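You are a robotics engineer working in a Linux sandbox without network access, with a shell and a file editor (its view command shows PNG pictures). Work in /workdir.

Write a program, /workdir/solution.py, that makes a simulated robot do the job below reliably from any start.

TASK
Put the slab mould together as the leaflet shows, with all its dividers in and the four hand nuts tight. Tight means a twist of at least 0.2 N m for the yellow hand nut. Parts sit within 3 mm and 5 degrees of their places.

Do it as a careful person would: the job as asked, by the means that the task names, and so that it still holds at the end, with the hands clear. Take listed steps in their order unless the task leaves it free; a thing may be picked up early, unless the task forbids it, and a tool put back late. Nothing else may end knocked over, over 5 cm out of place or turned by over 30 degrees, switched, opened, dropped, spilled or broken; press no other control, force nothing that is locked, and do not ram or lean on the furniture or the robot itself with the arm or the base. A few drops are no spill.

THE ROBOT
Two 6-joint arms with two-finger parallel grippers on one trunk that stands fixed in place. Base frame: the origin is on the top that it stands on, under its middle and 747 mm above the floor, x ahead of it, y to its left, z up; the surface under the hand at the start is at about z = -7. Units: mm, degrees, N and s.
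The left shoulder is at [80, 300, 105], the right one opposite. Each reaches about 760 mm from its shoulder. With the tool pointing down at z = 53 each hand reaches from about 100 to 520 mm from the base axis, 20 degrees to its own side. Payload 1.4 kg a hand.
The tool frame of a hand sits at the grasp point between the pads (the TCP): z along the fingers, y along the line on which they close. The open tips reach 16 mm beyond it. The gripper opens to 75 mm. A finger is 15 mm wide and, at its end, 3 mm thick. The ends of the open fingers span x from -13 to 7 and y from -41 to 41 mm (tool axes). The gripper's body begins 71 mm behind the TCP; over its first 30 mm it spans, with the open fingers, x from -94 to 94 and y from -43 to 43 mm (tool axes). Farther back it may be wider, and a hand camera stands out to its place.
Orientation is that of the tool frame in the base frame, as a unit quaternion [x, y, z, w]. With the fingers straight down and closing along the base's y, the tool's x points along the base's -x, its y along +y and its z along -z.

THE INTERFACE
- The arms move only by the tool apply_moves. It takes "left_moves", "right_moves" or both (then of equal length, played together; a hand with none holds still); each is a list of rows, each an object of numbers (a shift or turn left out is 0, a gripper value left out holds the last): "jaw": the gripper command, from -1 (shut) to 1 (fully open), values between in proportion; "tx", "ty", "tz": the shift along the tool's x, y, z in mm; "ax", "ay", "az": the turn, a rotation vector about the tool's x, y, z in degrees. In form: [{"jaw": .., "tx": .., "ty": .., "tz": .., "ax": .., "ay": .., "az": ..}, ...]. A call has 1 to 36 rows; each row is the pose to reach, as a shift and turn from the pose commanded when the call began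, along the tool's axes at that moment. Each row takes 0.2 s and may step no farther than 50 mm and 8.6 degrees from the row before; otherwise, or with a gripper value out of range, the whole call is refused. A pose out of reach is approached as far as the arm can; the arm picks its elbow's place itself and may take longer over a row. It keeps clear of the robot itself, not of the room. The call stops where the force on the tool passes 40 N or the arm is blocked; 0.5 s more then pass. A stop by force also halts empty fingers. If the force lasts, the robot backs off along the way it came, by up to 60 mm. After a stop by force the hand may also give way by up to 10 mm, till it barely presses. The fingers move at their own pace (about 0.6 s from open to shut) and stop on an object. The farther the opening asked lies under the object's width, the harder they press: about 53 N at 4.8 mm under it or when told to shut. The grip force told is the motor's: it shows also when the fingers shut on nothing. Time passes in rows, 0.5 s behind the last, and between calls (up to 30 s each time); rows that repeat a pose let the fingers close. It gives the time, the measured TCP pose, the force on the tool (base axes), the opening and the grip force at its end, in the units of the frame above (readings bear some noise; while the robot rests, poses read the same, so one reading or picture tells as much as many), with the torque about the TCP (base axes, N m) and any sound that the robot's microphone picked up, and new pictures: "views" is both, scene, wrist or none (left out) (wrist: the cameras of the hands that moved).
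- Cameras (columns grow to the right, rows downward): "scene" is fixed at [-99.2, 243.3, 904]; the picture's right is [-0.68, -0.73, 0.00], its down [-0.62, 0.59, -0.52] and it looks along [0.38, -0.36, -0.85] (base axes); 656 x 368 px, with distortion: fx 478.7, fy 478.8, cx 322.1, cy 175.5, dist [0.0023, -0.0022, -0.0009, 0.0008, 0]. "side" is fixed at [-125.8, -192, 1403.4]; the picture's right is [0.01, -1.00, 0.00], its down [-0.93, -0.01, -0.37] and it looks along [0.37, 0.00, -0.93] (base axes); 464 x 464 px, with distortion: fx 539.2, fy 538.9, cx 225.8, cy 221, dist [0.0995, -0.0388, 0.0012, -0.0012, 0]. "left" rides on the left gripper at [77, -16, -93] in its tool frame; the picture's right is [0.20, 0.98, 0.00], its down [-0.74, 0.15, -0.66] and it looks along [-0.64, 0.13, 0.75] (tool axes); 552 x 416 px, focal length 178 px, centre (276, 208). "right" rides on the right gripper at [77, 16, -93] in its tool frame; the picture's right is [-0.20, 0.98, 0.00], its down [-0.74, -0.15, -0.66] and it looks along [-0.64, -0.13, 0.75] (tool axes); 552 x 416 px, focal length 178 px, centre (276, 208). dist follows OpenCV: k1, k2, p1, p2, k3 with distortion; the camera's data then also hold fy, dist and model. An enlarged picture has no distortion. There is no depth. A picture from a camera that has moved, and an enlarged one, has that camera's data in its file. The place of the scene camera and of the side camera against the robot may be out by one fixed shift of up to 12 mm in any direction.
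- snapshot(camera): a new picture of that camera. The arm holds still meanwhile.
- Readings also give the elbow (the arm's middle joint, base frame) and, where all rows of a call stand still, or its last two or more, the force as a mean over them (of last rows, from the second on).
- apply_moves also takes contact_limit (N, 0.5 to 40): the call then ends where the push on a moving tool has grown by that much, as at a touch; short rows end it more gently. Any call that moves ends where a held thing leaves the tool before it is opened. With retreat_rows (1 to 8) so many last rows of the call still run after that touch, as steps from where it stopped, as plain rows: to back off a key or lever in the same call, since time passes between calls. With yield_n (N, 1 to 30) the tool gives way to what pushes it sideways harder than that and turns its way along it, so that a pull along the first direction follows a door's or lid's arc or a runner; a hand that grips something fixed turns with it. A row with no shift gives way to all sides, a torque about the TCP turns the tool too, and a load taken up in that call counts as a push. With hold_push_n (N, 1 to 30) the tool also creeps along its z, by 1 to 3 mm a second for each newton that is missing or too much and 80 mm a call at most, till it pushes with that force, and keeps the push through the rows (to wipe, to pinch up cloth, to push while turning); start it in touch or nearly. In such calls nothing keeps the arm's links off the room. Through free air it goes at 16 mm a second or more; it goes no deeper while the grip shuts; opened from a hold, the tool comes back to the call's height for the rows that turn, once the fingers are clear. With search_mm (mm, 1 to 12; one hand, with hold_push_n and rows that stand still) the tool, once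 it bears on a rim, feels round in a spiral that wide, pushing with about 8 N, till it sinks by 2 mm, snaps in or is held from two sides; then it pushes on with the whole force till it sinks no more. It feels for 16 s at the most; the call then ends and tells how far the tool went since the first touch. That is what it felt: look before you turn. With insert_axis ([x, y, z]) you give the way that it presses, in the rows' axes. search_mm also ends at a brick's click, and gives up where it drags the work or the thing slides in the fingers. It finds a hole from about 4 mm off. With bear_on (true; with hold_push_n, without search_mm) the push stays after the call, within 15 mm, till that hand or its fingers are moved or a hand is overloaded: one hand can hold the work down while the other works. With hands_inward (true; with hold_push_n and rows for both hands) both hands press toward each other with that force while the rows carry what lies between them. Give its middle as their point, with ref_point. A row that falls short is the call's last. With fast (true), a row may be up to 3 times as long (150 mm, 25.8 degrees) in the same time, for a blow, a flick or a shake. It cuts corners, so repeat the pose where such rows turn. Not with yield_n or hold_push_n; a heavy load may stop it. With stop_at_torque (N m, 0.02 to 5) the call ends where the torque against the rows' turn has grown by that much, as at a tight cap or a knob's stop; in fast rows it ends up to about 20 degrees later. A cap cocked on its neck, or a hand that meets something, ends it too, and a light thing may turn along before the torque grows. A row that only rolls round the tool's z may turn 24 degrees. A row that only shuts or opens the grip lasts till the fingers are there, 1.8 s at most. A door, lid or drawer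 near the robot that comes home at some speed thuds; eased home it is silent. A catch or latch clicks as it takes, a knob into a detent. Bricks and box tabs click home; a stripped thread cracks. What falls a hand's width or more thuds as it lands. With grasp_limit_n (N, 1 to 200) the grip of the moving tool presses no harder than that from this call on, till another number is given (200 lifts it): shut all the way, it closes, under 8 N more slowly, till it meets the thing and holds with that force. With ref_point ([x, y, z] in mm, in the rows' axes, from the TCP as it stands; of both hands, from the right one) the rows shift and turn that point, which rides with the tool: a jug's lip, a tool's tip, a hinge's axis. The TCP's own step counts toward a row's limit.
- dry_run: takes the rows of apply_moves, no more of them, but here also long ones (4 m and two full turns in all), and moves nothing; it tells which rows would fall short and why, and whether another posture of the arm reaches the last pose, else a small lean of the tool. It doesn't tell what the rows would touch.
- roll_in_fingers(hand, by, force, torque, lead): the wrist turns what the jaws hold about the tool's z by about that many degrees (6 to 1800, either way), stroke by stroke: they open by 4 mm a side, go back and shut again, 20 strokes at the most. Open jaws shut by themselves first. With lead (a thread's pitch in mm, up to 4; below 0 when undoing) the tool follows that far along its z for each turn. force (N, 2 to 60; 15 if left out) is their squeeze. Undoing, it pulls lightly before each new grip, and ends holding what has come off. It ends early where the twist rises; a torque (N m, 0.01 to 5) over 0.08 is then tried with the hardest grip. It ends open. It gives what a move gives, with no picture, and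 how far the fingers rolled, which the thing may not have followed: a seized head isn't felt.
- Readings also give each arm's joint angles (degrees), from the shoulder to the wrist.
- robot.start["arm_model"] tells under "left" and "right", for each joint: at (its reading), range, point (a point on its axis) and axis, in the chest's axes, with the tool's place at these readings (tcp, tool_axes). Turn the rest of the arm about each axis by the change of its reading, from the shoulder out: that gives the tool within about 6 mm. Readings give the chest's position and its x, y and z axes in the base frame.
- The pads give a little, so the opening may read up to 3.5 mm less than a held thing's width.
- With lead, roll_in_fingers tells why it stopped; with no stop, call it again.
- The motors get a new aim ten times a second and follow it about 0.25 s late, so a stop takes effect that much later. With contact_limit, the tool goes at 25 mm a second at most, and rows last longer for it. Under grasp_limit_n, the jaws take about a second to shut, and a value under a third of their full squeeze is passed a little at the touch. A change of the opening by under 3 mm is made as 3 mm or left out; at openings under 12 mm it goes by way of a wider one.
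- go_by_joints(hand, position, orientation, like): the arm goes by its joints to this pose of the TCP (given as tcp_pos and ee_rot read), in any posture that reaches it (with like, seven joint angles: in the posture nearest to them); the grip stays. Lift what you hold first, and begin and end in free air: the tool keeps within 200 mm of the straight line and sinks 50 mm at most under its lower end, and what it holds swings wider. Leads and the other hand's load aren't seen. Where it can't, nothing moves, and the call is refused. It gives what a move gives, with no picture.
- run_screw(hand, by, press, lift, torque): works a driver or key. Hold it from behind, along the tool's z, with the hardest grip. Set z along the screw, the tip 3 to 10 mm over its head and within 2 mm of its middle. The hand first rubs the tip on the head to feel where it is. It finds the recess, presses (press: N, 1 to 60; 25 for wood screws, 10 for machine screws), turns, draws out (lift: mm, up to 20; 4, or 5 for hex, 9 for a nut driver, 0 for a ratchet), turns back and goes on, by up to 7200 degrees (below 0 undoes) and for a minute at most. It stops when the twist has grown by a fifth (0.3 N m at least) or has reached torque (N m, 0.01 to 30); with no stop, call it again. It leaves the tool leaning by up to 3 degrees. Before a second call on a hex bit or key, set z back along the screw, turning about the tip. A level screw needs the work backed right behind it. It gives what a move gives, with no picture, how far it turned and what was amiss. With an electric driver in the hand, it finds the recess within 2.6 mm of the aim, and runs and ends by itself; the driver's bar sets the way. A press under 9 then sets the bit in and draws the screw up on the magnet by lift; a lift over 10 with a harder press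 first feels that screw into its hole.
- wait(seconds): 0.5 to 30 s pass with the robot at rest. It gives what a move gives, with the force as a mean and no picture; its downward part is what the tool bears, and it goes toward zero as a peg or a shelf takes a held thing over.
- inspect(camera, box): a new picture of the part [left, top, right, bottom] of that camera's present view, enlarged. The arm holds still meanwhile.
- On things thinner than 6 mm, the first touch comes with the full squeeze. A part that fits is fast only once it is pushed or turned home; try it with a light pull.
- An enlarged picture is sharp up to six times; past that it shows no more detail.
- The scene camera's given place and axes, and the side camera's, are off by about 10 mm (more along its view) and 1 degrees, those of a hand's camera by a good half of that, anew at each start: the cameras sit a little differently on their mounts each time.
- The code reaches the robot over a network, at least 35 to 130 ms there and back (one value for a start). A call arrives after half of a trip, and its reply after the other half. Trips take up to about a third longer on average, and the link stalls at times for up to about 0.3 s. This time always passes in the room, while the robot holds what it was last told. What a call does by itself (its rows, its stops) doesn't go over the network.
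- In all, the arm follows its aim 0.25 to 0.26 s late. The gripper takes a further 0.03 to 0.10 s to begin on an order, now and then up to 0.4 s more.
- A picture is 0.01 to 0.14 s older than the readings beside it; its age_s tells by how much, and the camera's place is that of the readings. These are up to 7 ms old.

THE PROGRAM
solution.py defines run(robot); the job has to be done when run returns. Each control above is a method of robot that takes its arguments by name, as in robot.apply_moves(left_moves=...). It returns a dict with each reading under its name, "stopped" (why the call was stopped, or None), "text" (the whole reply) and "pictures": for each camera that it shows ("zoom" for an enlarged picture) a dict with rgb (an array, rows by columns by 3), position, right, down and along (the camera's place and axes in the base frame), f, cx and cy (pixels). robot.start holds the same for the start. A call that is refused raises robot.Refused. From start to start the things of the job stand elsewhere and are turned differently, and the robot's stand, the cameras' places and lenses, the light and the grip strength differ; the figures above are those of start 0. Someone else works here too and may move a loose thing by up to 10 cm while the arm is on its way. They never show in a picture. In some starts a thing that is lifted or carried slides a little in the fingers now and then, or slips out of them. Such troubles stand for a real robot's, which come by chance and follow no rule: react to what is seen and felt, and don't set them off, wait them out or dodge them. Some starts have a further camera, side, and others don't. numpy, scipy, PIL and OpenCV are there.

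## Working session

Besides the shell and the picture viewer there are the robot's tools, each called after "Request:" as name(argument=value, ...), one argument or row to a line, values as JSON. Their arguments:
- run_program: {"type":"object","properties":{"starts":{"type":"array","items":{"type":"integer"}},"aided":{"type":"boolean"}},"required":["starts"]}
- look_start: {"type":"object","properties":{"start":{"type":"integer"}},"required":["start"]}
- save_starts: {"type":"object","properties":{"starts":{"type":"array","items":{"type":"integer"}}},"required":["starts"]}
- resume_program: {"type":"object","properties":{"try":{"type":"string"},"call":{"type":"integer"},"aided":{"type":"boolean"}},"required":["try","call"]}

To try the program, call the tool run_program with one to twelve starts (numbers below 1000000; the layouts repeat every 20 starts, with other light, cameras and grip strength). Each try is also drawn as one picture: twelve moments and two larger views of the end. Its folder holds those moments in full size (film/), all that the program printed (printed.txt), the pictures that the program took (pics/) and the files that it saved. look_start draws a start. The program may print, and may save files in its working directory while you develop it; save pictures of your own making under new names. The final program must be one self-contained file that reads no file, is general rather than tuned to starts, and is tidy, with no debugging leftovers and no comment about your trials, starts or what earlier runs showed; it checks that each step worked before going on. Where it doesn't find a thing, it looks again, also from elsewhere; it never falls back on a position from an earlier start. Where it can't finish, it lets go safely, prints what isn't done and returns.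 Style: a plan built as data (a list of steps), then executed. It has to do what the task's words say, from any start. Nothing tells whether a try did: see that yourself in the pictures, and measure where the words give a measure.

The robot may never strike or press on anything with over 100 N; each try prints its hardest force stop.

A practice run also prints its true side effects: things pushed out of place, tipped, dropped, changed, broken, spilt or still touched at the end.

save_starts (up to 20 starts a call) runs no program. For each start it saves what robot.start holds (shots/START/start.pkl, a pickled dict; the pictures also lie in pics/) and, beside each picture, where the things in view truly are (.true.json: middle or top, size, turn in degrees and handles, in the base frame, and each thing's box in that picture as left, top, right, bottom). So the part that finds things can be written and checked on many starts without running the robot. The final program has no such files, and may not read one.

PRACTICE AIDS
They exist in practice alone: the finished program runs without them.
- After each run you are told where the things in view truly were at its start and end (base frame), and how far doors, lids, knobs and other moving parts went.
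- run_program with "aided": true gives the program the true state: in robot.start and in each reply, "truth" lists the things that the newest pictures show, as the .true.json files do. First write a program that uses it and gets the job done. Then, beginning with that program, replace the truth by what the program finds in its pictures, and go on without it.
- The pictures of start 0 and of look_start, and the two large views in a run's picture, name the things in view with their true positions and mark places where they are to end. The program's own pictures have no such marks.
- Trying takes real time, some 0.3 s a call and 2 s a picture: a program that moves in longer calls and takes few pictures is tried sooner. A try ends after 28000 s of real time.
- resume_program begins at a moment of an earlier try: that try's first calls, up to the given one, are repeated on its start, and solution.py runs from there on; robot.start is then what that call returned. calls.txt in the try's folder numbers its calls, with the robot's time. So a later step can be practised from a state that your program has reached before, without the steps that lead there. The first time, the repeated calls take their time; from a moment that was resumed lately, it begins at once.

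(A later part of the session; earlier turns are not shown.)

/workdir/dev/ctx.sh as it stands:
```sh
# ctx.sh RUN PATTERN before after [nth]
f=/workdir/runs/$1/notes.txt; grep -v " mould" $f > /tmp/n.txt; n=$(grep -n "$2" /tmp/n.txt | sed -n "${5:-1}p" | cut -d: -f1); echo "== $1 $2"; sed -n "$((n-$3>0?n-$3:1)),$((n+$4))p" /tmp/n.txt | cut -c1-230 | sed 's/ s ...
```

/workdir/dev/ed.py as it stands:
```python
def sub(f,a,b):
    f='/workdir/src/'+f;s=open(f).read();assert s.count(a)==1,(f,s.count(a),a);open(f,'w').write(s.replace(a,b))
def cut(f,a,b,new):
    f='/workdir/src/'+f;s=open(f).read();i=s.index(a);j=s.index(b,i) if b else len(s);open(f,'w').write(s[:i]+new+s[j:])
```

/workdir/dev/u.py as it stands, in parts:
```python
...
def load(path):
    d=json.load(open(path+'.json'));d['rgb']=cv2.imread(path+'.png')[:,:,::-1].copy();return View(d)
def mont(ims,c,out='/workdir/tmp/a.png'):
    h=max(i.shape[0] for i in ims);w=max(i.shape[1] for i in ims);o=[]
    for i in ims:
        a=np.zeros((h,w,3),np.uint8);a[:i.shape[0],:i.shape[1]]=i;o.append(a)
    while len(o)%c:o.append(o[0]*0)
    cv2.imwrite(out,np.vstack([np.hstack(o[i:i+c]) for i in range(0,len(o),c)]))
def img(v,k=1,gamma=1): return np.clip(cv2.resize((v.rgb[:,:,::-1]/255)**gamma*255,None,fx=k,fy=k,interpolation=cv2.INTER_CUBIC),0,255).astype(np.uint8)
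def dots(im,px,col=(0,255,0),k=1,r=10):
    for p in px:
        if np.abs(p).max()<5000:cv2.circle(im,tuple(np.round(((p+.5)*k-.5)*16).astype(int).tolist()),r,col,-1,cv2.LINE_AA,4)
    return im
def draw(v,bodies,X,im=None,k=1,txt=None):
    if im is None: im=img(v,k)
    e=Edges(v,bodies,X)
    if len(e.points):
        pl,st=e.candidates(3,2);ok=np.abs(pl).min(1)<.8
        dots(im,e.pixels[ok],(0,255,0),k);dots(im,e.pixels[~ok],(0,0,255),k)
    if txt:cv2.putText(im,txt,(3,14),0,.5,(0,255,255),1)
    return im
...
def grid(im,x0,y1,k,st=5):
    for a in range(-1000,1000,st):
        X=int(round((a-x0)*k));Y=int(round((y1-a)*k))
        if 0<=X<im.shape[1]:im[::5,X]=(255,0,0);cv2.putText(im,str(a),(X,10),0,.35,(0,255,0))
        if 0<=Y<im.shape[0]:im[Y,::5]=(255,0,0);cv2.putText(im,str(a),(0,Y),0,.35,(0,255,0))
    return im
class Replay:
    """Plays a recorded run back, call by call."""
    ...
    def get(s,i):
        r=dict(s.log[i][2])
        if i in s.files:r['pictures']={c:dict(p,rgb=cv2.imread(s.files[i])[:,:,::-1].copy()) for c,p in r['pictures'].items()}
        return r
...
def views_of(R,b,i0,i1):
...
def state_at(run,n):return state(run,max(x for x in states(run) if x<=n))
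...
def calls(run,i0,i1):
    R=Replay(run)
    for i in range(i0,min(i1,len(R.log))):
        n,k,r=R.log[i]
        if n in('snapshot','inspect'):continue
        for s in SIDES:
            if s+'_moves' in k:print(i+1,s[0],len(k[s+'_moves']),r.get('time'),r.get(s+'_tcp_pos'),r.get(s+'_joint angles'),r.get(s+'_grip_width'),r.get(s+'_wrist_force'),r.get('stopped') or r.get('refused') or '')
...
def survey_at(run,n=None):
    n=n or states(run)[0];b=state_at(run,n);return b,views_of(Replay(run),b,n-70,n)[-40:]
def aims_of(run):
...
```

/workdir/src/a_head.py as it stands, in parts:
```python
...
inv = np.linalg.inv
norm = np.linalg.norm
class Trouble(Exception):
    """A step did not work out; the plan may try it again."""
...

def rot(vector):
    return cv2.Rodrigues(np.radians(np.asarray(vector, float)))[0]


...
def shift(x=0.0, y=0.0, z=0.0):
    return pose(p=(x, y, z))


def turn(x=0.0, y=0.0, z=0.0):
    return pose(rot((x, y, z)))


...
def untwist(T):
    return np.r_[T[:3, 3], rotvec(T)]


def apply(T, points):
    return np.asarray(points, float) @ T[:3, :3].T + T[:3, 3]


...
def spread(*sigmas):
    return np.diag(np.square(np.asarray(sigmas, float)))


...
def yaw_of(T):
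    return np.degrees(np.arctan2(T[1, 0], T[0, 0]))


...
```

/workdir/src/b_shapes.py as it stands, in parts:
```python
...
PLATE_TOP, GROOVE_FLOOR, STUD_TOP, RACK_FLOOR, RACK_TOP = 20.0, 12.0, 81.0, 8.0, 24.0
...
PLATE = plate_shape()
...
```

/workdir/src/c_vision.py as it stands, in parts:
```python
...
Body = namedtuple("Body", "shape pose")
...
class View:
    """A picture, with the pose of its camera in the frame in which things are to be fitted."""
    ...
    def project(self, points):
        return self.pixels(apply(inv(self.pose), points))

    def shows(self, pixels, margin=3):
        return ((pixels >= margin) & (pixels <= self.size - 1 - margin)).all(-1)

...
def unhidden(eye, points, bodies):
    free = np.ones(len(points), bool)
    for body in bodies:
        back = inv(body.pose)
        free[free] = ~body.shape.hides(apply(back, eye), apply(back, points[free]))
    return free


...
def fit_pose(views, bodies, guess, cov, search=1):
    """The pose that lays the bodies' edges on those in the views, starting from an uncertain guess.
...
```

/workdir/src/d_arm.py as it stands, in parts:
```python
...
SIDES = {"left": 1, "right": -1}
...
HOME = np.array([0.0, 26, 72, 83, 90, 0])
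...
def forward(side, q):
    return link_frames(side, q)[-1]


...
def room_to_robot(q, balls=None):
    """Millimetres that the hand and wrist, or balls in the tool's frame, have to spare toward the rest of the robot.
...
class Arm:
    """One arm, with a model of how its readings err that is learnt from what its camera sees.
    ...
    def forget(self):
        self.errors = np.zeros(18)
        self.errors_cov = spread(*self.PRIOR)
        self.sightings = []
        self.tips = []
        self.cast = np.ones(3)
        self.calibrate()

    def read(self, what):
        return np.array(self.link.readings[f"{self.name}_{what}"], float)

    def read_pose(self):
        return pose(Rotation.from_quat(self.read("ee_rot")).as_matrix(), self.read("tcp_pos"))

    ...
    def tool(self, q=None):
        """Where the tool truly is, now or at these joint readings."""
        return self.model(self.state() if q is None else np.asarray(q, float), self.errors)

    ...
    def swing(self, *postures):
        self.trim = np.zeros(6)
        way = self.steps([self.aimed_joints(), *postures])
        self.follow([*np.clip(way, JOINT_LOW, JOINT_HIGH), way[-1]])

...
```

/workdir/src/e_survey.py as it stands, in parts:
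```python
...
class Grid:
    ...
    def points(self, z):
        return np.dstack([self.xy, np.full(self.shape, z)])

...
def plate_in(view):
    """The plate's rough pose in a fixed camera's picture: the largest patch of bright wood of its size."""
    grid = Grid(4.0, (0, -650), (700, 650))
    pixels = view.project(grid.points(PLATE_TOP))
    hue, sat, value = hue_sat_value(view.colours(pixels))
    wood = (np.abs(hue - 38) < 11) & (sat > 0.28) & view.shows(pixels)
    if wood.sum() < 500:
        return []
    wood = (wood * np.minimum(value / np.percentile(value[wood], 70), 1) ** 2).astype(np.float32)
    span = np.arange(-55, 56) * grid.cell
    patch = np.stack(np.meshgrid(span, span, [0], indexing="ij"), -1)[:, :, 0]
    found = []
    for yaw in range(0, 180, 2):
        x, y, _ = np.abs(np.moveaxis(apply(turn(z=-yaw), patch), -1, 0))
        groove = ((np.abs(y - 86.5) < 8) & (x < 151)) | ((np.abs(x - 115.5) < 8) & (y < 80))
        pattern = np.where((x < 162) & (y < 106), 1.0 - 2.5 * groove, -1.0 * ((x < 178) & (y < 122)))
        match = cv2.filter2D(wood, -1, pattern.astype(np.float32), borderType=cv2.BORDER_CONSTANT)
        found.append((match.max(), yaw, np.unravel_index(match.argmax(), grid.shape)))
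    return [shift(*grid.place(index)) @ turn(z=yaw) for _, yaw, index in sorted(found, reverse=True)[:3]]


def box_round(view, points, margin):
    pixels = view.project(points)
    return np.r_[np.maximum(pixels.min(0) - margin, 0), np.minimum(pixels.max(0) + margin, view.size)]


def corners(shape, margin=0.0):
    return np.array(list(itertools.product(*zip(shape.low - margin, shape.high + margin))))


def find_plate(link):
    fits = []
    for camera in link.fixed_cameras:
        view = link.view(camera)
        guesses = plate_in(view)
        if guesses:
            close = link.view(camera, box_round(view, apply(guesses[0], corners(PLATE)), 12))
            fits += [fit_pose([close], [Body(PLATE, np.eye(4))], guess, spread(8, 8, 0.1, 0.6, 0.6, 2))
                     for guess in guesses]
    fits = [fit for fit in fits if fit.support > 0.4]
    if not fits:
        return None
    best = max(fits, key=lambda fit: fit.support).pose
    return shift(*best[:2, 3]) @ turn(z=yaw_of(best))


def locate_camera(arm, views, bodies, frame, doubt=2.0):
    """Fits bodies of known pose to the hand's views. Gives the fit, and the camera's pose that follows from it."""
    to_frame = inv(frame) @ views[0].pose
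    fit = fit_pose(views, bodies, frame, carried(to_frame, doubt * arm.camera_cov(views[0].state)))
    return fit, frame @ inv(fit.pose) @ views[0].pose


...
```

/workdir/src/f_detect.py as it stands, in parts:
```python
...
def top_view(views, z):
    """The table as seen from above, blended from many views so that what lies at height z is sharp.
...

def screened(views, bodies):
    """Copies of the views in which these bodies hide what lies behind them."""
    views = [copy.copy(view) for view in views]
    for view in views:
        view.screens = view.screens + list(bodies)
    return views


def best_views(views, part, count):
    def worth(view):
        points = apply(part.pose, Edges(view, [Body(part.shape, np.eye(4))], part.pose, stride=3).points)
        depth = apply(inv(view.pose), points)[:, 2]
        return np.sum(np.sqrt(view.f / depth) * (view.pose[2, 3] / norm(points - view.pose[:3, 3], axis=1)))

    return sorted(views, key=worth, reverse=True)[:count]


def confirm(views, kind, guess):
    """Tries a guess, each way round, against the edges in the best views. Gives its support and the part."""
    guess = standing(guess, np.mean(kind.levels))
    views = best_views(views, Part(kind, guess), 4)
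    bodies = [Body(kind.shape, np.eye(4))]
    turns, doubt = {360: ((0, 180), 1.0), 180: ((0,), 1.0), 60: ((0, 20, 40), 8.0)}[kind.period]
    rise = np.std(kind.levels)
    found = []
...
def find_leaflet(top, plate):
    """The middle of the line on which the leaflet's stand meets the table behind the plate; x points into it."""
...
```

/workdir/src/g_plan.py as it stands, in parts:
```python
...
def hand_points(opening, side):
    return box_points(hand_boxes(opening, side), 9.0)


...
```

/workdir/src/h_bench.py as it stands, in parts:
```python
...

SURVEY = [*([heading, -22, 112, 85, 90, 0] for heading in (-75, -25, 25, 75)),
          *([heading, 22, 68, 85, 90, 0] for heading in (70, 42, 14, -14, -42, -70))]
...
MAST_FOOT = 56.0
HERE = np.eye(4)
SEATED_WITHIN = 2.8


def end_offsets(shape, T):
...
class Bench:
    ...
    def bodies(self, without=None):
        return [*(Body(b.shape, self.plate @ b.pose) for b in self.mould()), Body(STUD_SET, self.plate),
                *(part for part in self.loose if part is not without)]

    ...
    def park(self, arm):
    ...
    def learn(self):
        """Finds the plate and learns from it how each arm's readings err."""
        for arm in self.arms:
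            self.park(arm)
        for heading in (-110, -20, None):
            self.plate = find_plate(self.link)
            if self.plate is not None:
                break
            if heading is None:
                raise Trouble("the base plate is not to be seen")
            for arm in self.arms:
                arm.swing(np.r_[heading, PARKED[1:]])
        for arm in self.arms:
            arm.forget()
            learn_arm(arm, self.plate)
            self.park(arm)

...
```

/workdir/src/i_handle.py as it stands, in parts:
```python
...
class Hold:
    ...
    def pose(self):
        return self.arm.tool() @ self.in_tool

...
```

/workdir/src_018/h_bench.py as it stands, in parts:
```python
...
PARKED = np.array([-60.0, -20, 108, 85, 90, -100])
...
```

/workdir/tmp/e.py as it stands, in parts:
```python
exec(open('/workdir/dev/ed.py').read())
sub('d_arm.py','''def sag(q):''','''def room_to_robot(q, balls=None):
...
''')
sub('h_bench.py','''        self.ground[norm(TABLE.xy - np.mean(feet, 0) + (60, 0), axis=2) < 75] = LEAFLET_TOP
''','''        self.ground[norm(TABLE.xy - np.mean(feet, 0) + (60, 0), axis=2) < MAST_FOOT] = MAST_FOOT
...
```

View /workdir/tmp/a.png

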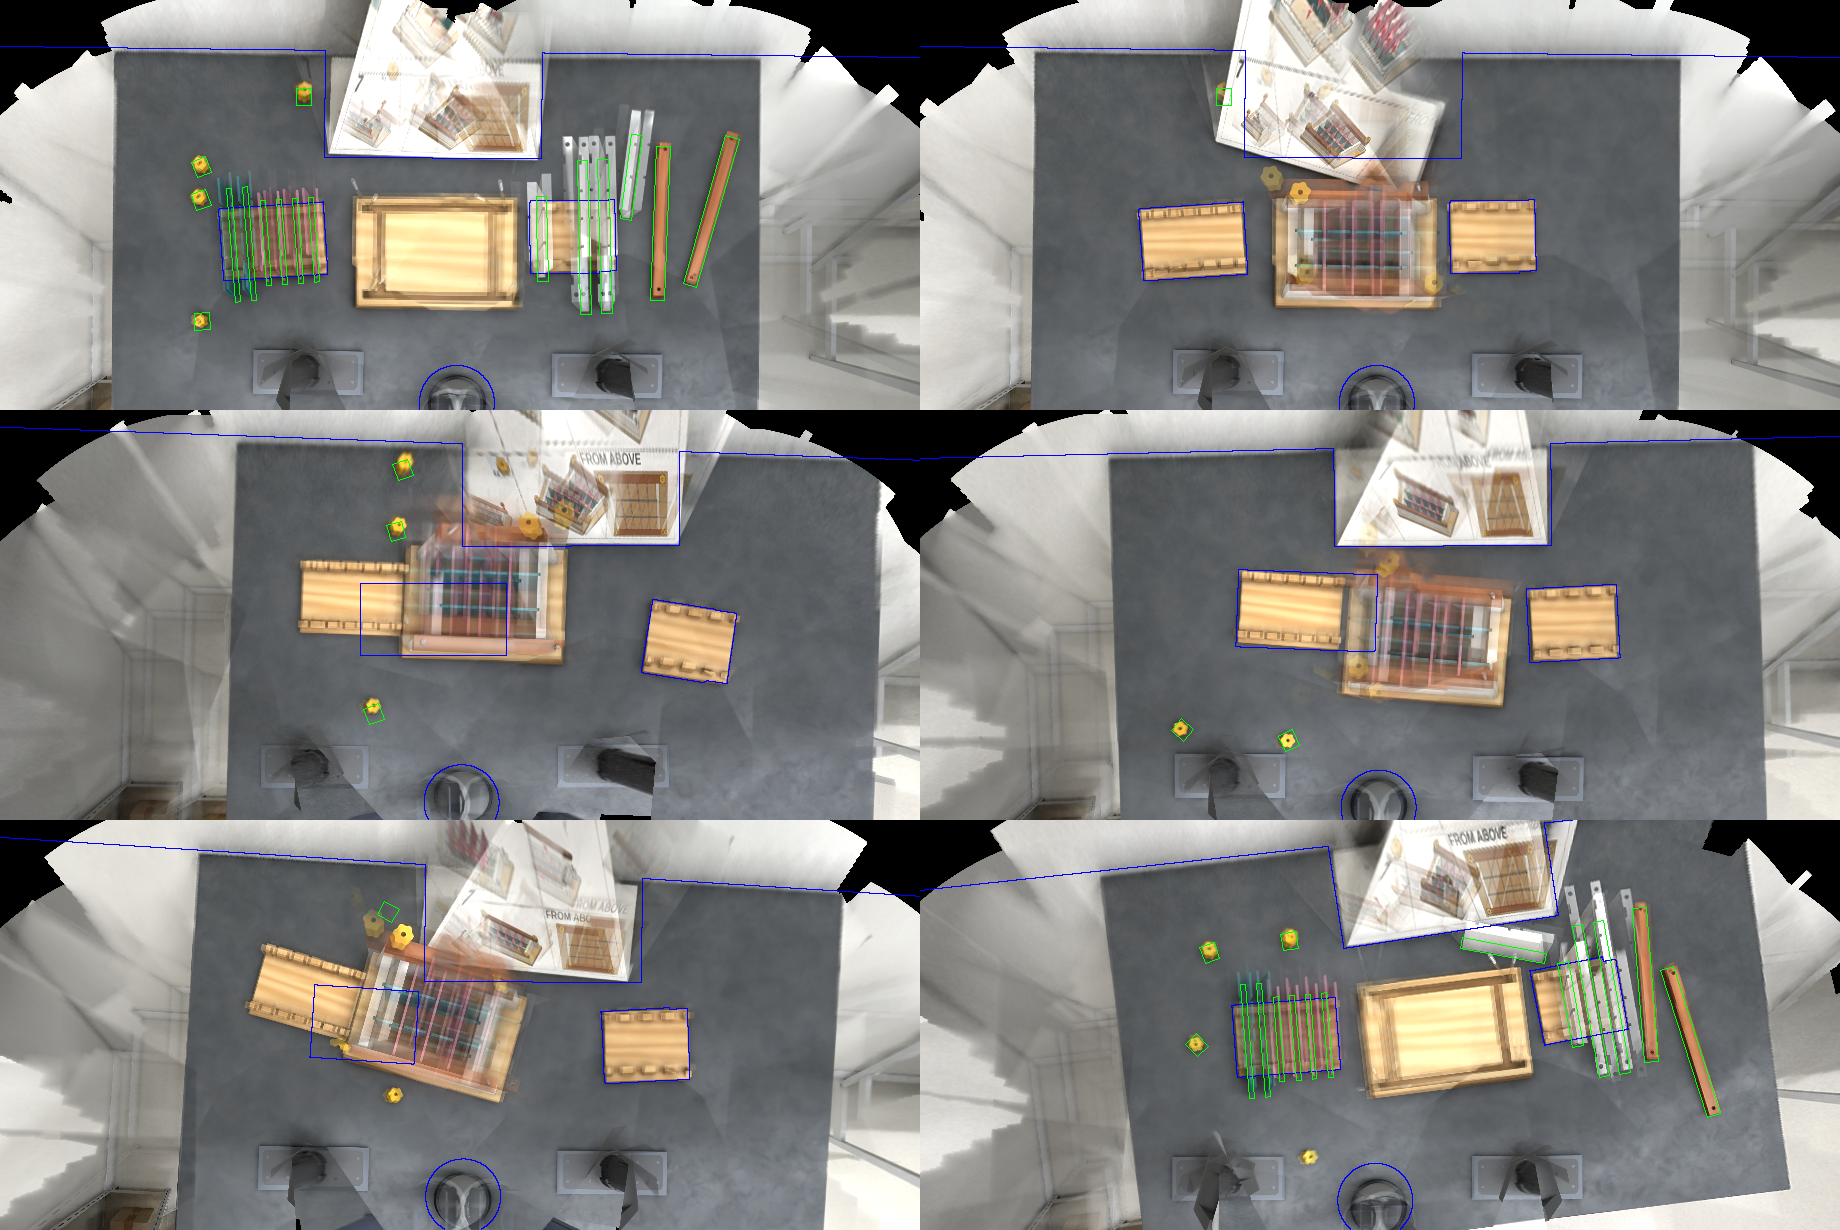

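```bash
cd /workdir && ls runs/021_start63 | grep -v state_; cat runs/021_start63/printed.txt | cut -c1-250; bash dev/ctx.sh 021_start63 TROUBLE 8 4; python3 - <<'E'
exec(open('/workdir/dev/u.py').read())
calls('021_start63',1028,1047)
E
```

```text
calls.txt
film
film.png
fits.pkl
log.pkl
notes.txt
pics
printed.txt
solution.py
put in hand nut 4: the hand nut is not where it was
put in hand nut 4: no way was found to bring a hand nut to its seat
put in hand nut 4: no loose hand nut is to be seen
put in hand nut 4: no loose hand nut is to be seen
put in hand nut 4: no loose hand nut is to be seen
Not done: put in hand nut 4; tighten hand nut 1; tighten hand nut 4; tighten hand nut 2; tighten hand nut 3; check that hand nut 3 is still tight; check that hand nut 4 is still tight; check that hand nut 1 is still tight; check that hand nut 2 is st
real s 2019 cpu 110 calls 1302
== 021_start63 TROUBLE
1028 at mouth [-0.9 1.15 -3.65 -0.9 1.15 -3.65] [ 0.8 -2.4 2.7]
1029 ! turned 196 5.35 [ 0.66 -1.04 4.82] 0.05
1040 sight sup 0.94 n 344 [-0.17 0.71 -0.66 -0.26 -0.46 0.6 ]
1040 left [-0.17 0.71 -0.66 -0.17 0.71 -0.66]
1040 === STATE put in hand nut 3 1077.4
1040 hop hand nut left [ -5.65 0. 19. 0. -43. 0. ] None [140. 580. 0.]
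1043 part sup 0.08 n 8 [ 4.46 -4.55 1.01 -0.08 -0.08 -0.22]
1043 part sup 0.11 n 11 [13.25 -6.23 0.43 -0.02 -0.04 -5.11]
1043 ! TROUBLE 1090.8 the hand nut is not where it was
1108 ! in seat hand nut 3 0.14 70 [ 0.65 -0.88 -0.63 2.29 1.76 2.23]
1108 ! TROUBLE 1159.2 no way was found to bring a hand nut to its seat
1172 ! in seat hand nut 3 0.35 128 [ 0.41 -0.93 -15.67 5.08 -9.16 6.98]
1172 ! TROUBLE 1232.0 no loose hand nut is to be seen
1029 l 28 1074.1 [205.5, -98.6, 92.7] [72.3, 31.2, 0.0, 71.2, 77.3, 81.8, -108.0] 24.2 [0.6, -3.0, 1.2] 
1030 l 1 1074.9 [205.6, -98.2, 92.8] [72.3, 31.2, 0.0, 71.1, 77.4, 81.8, -107.9] 24.2 [0.5, -0.7, 0.5] 
1031 l 2 1076.2 [205.3, -98.4, 92.8] [72.3, 31.2, 0.0, 71.1, 77.4, 81.8, -107.9] 37.2 [-0.3, -0.4, -0.7] 
1032 l 3 1077.4 [205.2, -98.1, 119.6] [72.4, 31.3, 0.0, 64.8, 83.2, 81.8, -107.9] 37.2 [1.8, -3.3, 1.8] 
1041 l 30 1090.8 [590.8, 298.8, 142.9] [-7.4, 28.1, 0.0, 76.9, 29.9, 61.5, -14.8] 40.1 [-23.5, -0.1, 25.0] 
1044 l 9 1093.6 [587.4, 296.2, 153.6] [-7.4, 26.8, 0.0, 77.1, 30.3, 60.6, -14.6] 41.2 [-4.3, -0.8, -1.0] 
1045 l 20 1098.3 [129.0, 502.2, 184.0] [-59.3, -20.0, 0.0, 108.0, 84.9, 90.2, -99.3] 41.2 [0.9, 0.2, 0.1] 
1046 r 1 1099.1 [126.5, -502.9, 185.4] [-60.3, -20.3, 0.0, 107.9, 85.0, 89.9, -99.9] 33.9 [-0.1, -0.1, 0.6] 
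1047 l 17 1103.2 [72.5, 444.2, 167.5] [-84.9, -21.6, 0.0, 111.5, 85.1, 90.0, -0.3] 14.2 [0.4, 0.1, 0.9] 
```

```bash
cd /workdir && cat > tmp/t1.py <<'E'
exec(open('/workdir/dev/u.py').read())
run='021_start63';n=1172
b=state_at(run,n);V=views_of(Replay(run),b,n-75,n)[-40:]
nut=[p for p in b.loose][0];print(nut.pose[:3,3])
W=[v for v in V if v.shows(v.project(nut.pose[:3,3]),10) and apply(inv(v.pose),nut.pose[:3,3])[2]>20]
W=sorted(W,key=lambda v:norm(v.pose[:3,3]-nut.pose[:3,3]))[:5]+views_of(Replay(run),b,1041,1043)[:1]
mont([dots(img(v,1,.7),[v.project(nut.pose[:3,3])]) for v in W],3)
E
python3 tmp/t1.py; ls runs/021_start63/film
```

```text
[586.36 312.4    0.  ]
00_0s.png
01_250s.png
02_458s.png
03_626s.png
04_709s.png
05_791s.png
06_860s.png
07_925s.png
08_975s.png
09_1053s.png
10_1136s.png
11_1368s.png
```

View /workdir/tmp/a.png

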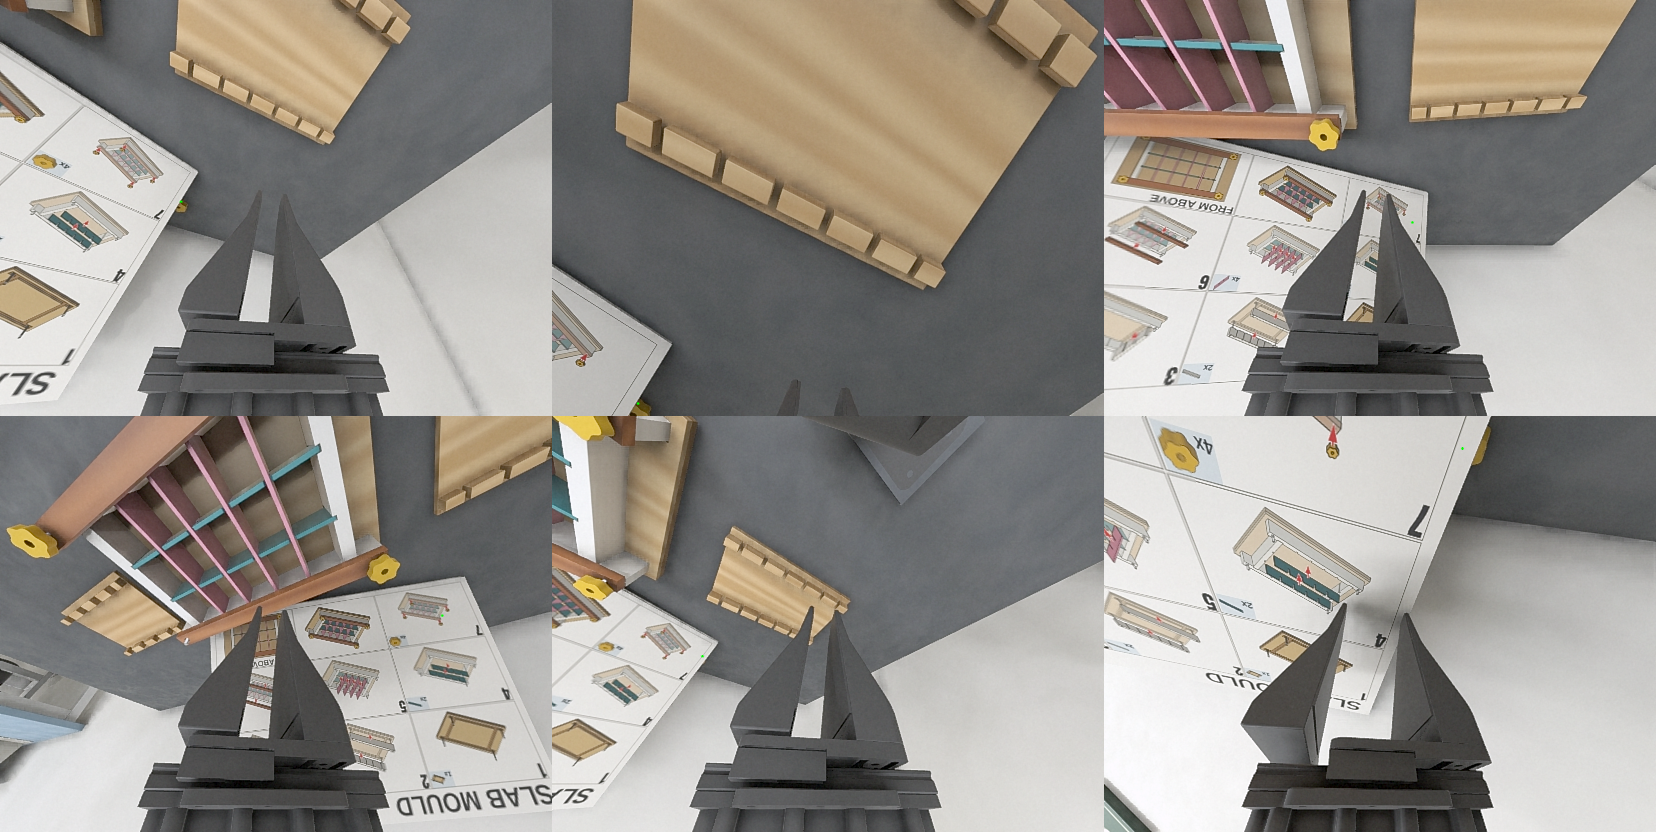

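```bash
cd /workdir && cat > tmp/t1.py <<'E'
exec(open('/workdir/dev/u.py').read())
run='021_start63'
b0,V=survey_at(run);L=find_leaflet(top_view(V,4.),b0.plate);print(untwist(L))
b=state_at(run,1041);a=b.arms[0]
for n,s,Q,q,r in aims_of(run):
    if n==1041:
        for x in Q:
            T=a.tool(x);P=apply(inv(L)@T,hand_points(41,1))
            # distance to the board
            nrm=np.array([-1.7,0,1])/np.hypot(1.7,1);d=P@nrm;side=np.abs(P[:,1])-215
            D=np.where(side<0,d,np.hypot(side,d))
            print(T[:3,3].round(),x.round(),'dist',D.min().round(), 'side',side[D.argmin()].round())
E
python3 tmp/t1.py; python3 -c "
import json,glob
for f in glob.glob('/workdir/shots/3/pics/*scene*.true.json'):
    for t in json.load(open(f)) if isinstance(json.load(open(f)),list) else json.load(open(f)).get('things',[]):
        print(str(t)[:250])
" | grep -i "leaf\|nut"
```

```text
[464.    52.     0.     0.     0.    -0.49]
[178. -81. 134.] [  72.   30.   65.   85.   82. -108.] dist 257.0 side -81.0
[196. -71. 134.] [  69.   29.   65.   85.   80. -105.] dist 240.0 side -105.0
[212. -59. 134.] [  66.   29.   65.   85.   79. -101.] dist 225.0 side -128.0
[228. -47. 134.] [ 62.  29.  66.  85.  77. -98.] dist 212.0 side -153.0
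[242. -35. 135.] [ 59.  29.  66.  85.  76. -95.] dist 202.0 side -177.0
[257. -23. 135.] [ 56.  28.  67.  84.  74. -91.] dist 193.0 side -201.0
[270. -11. 135.] [ 52.  27.  68.  83.  73. -88.] dist 186.0 side -206.0
[283.   1. 135.] [ 49.  26.  69.  82.  71. -84.] dist 180.0 side -183.0
[295.  14. 136.] [ 46.  26.  71.  81.  70. -81.] dist 176.0 side -160.0
[311.  25. 135.] [ 42.  25.  71.  79.  69. -77.] dist 171.0 side -141.0
[326.  36. 135.] [ 39.  25.  72.  77.  67. -73.] dist 159.0 side -190.0
[340.  47. 136.] [ 36.  25.  72.  75.  66. -69.] dist 146.0 side -204.0
[355.  60. 136.] [ 32.  25.  73.  73.  65. -65.] dist 133.0 side -211.0
[374.  72. 136.] [ 29.  25.  73.  71.  64. -61.] dist 117.0 side -197.0
[392.  85. 136.] [ 26.  25.  72.  68.  64. -57.] dist 101.0 side -181.0
[410.  99. 136.] [ 22.  26.  72.  66.  63. -53.] dist 86.0 side -164.0
[428. 115. 137.] [ 19.  26.  72.  63.  63. -49.] dist 71.0 side -147.0
[450. 132. 136.] [ 16.  27.  71.  60.  63. -45.] dist 52.0 side -143.0
[471. 152. 136.] [ 12.  28.  71.  58.  63. -41.] dist 33.0 side -120.0
[491. 173. 136.] [  9.  29.  70.  55.  63. -37.] dist 16.0 side -95.0
[510. 196. 137.] [  6.  30.  69.  52.  63. -33.] dist 0.0 side -69.0
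[527. 218. 137.] [  3.  31.  68.  50.  64. -29.] dist -14.0 side -44.0
[542. 241. 136.] [  0.  33.  66.  48.  65. -26.] dist -27.0 side -18.0
[557. 265. 136.] [ -2.  34.  65.  46.  66. -23.] dist -17.0 side -30.0
[570. 290. 137.] [ -5.  35.  64.  43.  67. -20.] dist -30.0 side -4.0
[582. 316. 137.] [ -8.  37.  63.  41.  68. -17.] dist 11.0 side 11.0
[585. 316. 107.] [ -8.  37.  68.  35.  68. -17.] dist 10.0 side 10.0
[585. 316.  77.] [ -8.  38.  74.  28.  68. -17.] dist 14.0 side 14.0
[582. 316.  47.] [ -8.  38.  80.  22.  68. -17.] dist 18.0 side 16.0
[582. 316.  47.] [ -8.  38.  80.  22.  68. -17.] dist 18.0 side 16.0
{'name': 'yellow hand nut', 'centre': [401.0, 519.0, -1.0], 'size': [25.0, 25.0, 13.0], 'yaw': -130.0, 'tilt': 0, 'foot_top_z': [-8.0, 5.0], 'box': [207, 97, 216, 104]}
{'name': 'yellow hand nut', 'centre': [158.0, 514.0, -1.0], 'size': [25.0, 25.0, 13.0], 'yaw': -147.0, 'tilt': 0, 'foot_top_z': [-8.0, 5.0]}
{'name': 'yellow hand nut', 'centre': [611.0, 316.0, -1.0], 'size': [25.0, 25.0, 13.0], 'yaw': 92.0, 'tilt': 0, 'foot_top_z': [-8.0, 5.0]}
{'name': 'yellow hand nut', 'centre': [465.0, 517.0, -1.0], 'size': [25.0, 25.0, 13.0], 'yaw': 111.0, 'tilt': 0, 'foot_top_z': [-8.0, 5.0], 'box': [222, 87, 230, 94]}
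```

```bash
cd /workdir && cat > tmp/t1.py <<'E'
exec(open('/workdir/dev/u.py').read())
R=Replay('021_start76');ims=[]
for i in range(0,24):
    n,k,r=R.log[i]
    if n=='snapshot' and k['camera'] in('scene','side'):
        ims.append(img(View(list(R.get(i)['pictures'].values())[0])));print(i,k)
ims=ims[:6]
for f in sorted(glob.glob('shots/16/pics/*.png')):
    if 'scene' in f or 'side' in f:ims.append(cv2.imread(f))
mont(ims,3)
E
python3 tmp/t1.py
```

```text
4 {'camera': 'scene'}
6 {'camera': 'side'}
10 {'camera': 'scene'}
12 {'camera': 'side'}
16 {'camera': 'scene'}
18 {'camera': 'side'}
```

View /workdir/tmp/a.png

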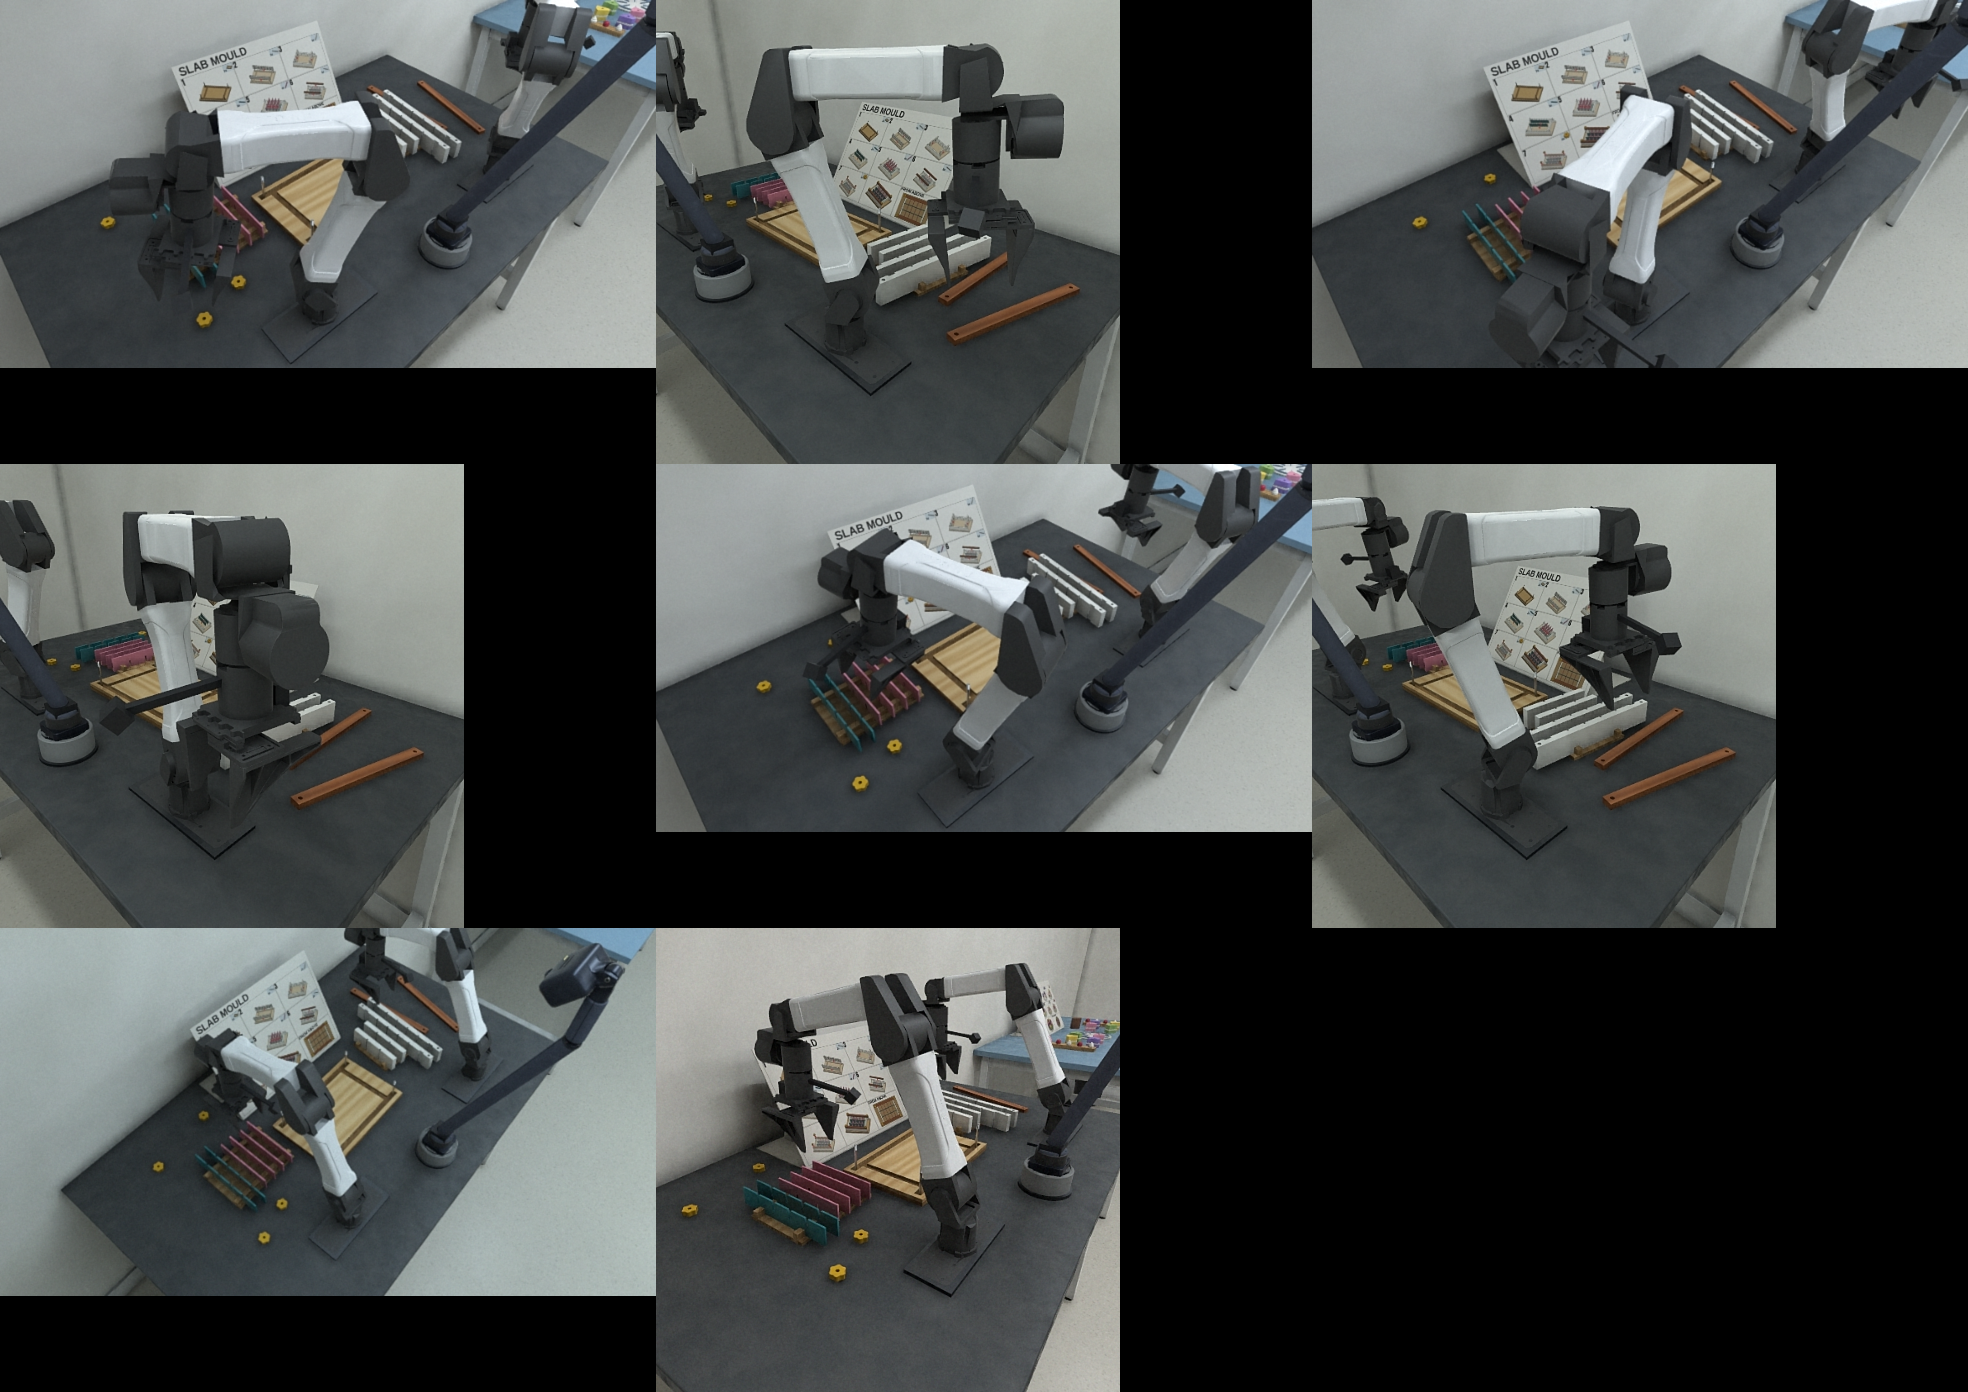

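```bash
cd /workdir && cat > tmp/e1.py <<'E'
exec(open('/workdir/dev/ed.py').read())
sub('e_survey.py','''    wood = (wood * np.minimum(value / np.percentile(value[wood], 70), 1) ** 2).astype(np.float32)
''','''    wood = (wood * np.minimum(value / np.percentile(value[wood], 70), 1) ** 2).astype(np.float32)
    in_sight = unhidden(view.pose[:3, 3], grid.points(PLATE_TOP).reshape(-1, 3), view.screens).reshape(grid.shape)
    wood -= 0.3 * (in_sight & view.shows(pixels))
''')
cut('e_survey.py','def find_plate','def locate_camera','''def screened(views, bodies):
    """Copies of the views in which these bodies hide what lies behind them."""
    views = [copy.copy(view) for view in views]
    for view in views:
        view.screens = view.screens + list(bodies)
    return views


def find_plate(link, screens, least_support):
    fits = []
    for camera in link.fixed_cameras:
        view, = screened([link.view(camera)], screens)
        guesses = plate_in(view)
        if guesses:
            close = screened([link.view(camera, box_round(view, apply(guesses[0], corners(PLATE)), 12))], screens)
            fits += [fit_pose(close, [Body(PLATE, HERE)], guess, spread(8, 8, 0.1, 0.6, 0.6, 2)) for guess in guesses]
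    fits = [fit for fit in fits if fit.support > least_support and fit.count > 100]
    if not fits:
        return None
    best = max(fits, key=lambda fit: fit.support * fit.count).pose
    return shift(*best[:2, 3]) @ turn(z=yaw_of(best))


''')
cut('f_detect.py','def screened','def best_views','')
sub('h_bench.py','HERE = np.eye(4)\n','')
sub('a_head.py','''def rot(vector):''','''HERE = np.eye(4)


def rot(vector):''')
import re
for f in ('e_survey.py','f_detect.py'):
    s=open('src/'+f).read();open('src/'+f,'w').write(s.replace(', np.eye(4))',', HERE)'))
cut('h_bench.py','        for arm in self.arms:\n            self.park(arm)\n        for heading in','        for arm in self.arms:\n            arm.forget()','''        for posture, least_support in PLATE_SEARCH:
            for arm in self.arms:
                arm.swing(posture)
            self.plate = find_plate(self.link, [body for arm in self.arms for body in arm.bodies()], least_support)
            if self.plate is not None:
                break
        else:
            raise Trouble("the base plate is not to be seen")
        for arm in self.arms:
            self.park(arm)
''')
sub('h_bench.py','SURVEY = [','''# Postures that hide different parts of the table from the fixed cameras, and how well the plate has to show.
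PLATE_SEARCH = [(PARKED, 0.65), ([-75, 32, 58, 85, 90, 0], 0.55), ([0, 20, 70, 85, 90, 0], 0.5),
                ([-110, -20, 108, 85, 90, 0], 0.5), (PARKED, 0.4), ([-75, 32, 58, 85, 90, 0], 0.35)]
SURVEY = [''')
E
python3 tmp/e1.py; cat > tmp/t1.py <<'E'
exec(open('/workdir/dev/u.py').read())
for q,_ in PLATE_SEARCH:print(forward(1,q)[:3,3],room_to_robot(np.array(q,float)))
P=[HOME]+[q for q,_ in PLATE_SEARCH]
for a,b in zip(P,P[1:]):print(forward(1,np.linspace(a,b,20))[:,2,3].min())
for run in sorted(glob.glob('runs/021*')+glob.glob('runs/018*')):
    R=Replay(run[5:])
    class L:
        readings=dict(R.start)
    arms=[]
    for s in SIDES:
        a=Arm.__new__(Arm);a.name=s;a.side=SIDES[s];a.link=L;a.errors=np.zeros(18);arms.append(a)
    out=[]
    for i in range(0,22):
        n,k,r=R.log[i]
        if n=='apply_moves':
            L.readings.update(r)
            for a in arms:a.aim=a.read_pose()
        if n=='snapshot' and k['camera'] in('scene','side'):
            sc=[b for a in arms for b in a.bodies()]
            v,c=screened([View(list(R.get(j)['pictures'].values())[0]) for j in (i,i+1)],sc)
            G=plate_in(v);F=[fit_pose([c],[Body(PLATE,HERE)],g,spread(8,8,.1,.6,.6,2)) for g in G]
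            f=max(F,key=lambda f:f.count*f.support);out.append(f"{k['camera'][:2]} {f.support:.2f} {f.count} {f.pose[:2,3].round()} {yaw_of(f.pose):.0f} |")
    print(run[5:],*out)
E
python3 tmp/t1.py
```

```text
[127.23 502.94 184.21] 119.37326457454898
[158.97 668.98 145.86] 97.13288204408738
[392.5  300.   170.06] 92.9563530827333
[  6.04 448.53 177.92] 41.42317058327829
[127.23 502.94 184.21] 119.37326457454898
[158.97 668.98 145.86] 97.13288204408738
128.30479211893365
145.86387822276225
145.86387822276225
170.0580327249456
177.9208414666663
145.86387822276225
018_start41 sc 0.97 476 [296.  74.] 89 | si 0.71 589 [314.  71.] 90 |
018_start43 sc 0.68 52 [278.  48.] 90 | si 0.98 783 [280.  56.] 90 |
018_start47 sc 0.29 90 [310. -32.] 89 | si 0.94 748 [283.  41.] 88 |
018_start49 sc 0.78 644 [337.  54.] 90 | si 0.92 739 [339.  45.] 91 |
018_start50 sc 0.91 731 [316. -39.] 90 | si 0.98 525 [347. -50.] 90 |
018_start51 sc 0.84 32 [256.  44.] 91 | si 0.05 17 [213. -30.] 169 | sc 0.87 322 [302.  43.] 91 | si 0.32 116 [302.  62.] 91 |
018_start53 sc 0.90 98 [228. -99.] 87 | si 0.81 669 [256. -94.] 87 |
018_start59 sc 0.88 82 [341.  -1.] 87 | si 0.86 755 [332.  20.] 88 |
021_start60 sc 0.13 38 [331. -69.] 110 | si 0.80 614 [ 301. -187.] 88 |
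021_start61 sc 0.95 772 [294.  62.] 89 | si 0.99 729 [319.  75.] 90 |
021_start62 sc 0.99 300 [297. -37.] 89 | si 0.87 637 [272. -63.] 90 |
021_start63 sc 0.97 515 [268.  47.] 89 | si 0.09 38 [226. 112.] 54 |
021_start64 sc 0.76 500 [184. -20.] 92 | si 0.96 707 [179. -28.] 92 |
021_start65 sc 0.92 724 [ 270. -288.] 87 | si 0.96 757 [ 300. -279.] 88 |
021_start66 sc 0.80 686 [357.  11.] 83 | si 0.84 619 [350.  -6.] 83 |
021_start68 sc 0.52 45 [ 279. -105.] 94 | si 0.76 631 [ 306. -118.] 92 |
021_start72 sc 0.92 482 [ 378. -145.] 97 | si 0.95 700 [ 349. -133.] 97 |
021_start73 sc 0.17 15 [ 157. -124.] 122 | si 0.91 705 [ 273. -101.] 86 |
021_start76 sc 0.81 87 [314.  93.] 91 | si 0.28 83 [254.  68.] 91 | sc 0.10 28 [253.  47.] 94 | si 0.46 186 [282. 125.] 90 | sc 0.90 169 [283.  93.] 91 | si 0.30 117 [255.  68.] 91 |
021_start78 sc 0.53 277 [345. 259.] 88 | si 0.79 490 [348. 250.] 88 |
```

```bash
cd /workdir && cat > dev/fp.py <<'E'
exec(open('/workdir/dev/u.py').read())
ims=[]
for run in sys.argv[1:] or [r[5:] for r in sorted(glob.glob('runs/02[14-9]*')+glob.glob('runs/018*'))]:
    R=Replay(run)
    class L:
        readings=dict(R.start)
    arms=[]
    for s in SIDES:
        a=Arm.__new__(Arm);a.name=s;a.side=SIDES[s];a.link=L;a.errors=np.zeros(18);arms.append(a)
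    out=[]
    for i in range(0,22):
        n,k,r=R.log[i]
        if n=='apply_moves':
            L.readings.update(r)
            for a in arms:a.aim=a.read_pose()
        if n=='snapshot' and k['camera'] in('scene','side') and R.log[i+1][0]=='inspect':
            sc=[b for a in arms for b in a.bodies()]
            v,c=screened([View(list(R.get(j)['pictures'].values())[0]) for j in (i,i+1)],sc)
            G=plate_in(v);F=[fit_pose([c],[Body(PLATE,HERE)],g,spread(8,8,.1,.6,.6,2)) for g in G]
            f=max(F,key=lambda f:f.count*f.support);out.append(f"{k['camera'][:2]} {f.support:.2f} {f.count} {f.pose[:2,3].round()} {yaw_of(f.pose):.0f} |")
            ims.append(dots(draw(c,[Body(PLATE,HERE)],f.pose,txt=out[-1]),c.project(apply(G[0],corners(PLATE))),(255,0,0),r=50))
    print(run,*out)
mont(ims[:12],3)
E
python3 dev/fp.py 021_start76 018_start51 021_start63
```

```text
021_start76 sc 0.81 87 [314.  93.] 91 | si 0.28 83 [254.  68.] 91 | sc 0.10 28 [253.  47.] 94 | si 0.46 186 [282. 125.] 90 | sc 0.90 169 [283.  93.] 91 | si 0.30 117 [255.  68.] 91 |
018_start51 sc 0.84 32 [256.  44.] 91 | si 0.05 17 [213. -30.] 169 | sc 0.87 322 [302.  43.] 91 | si 0.32 116 [302.  62.] 91 |
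021_start63 sc 0.97 515 [268.  47.] 89 | si 0.09 38 [226. 112.] 54 |
```

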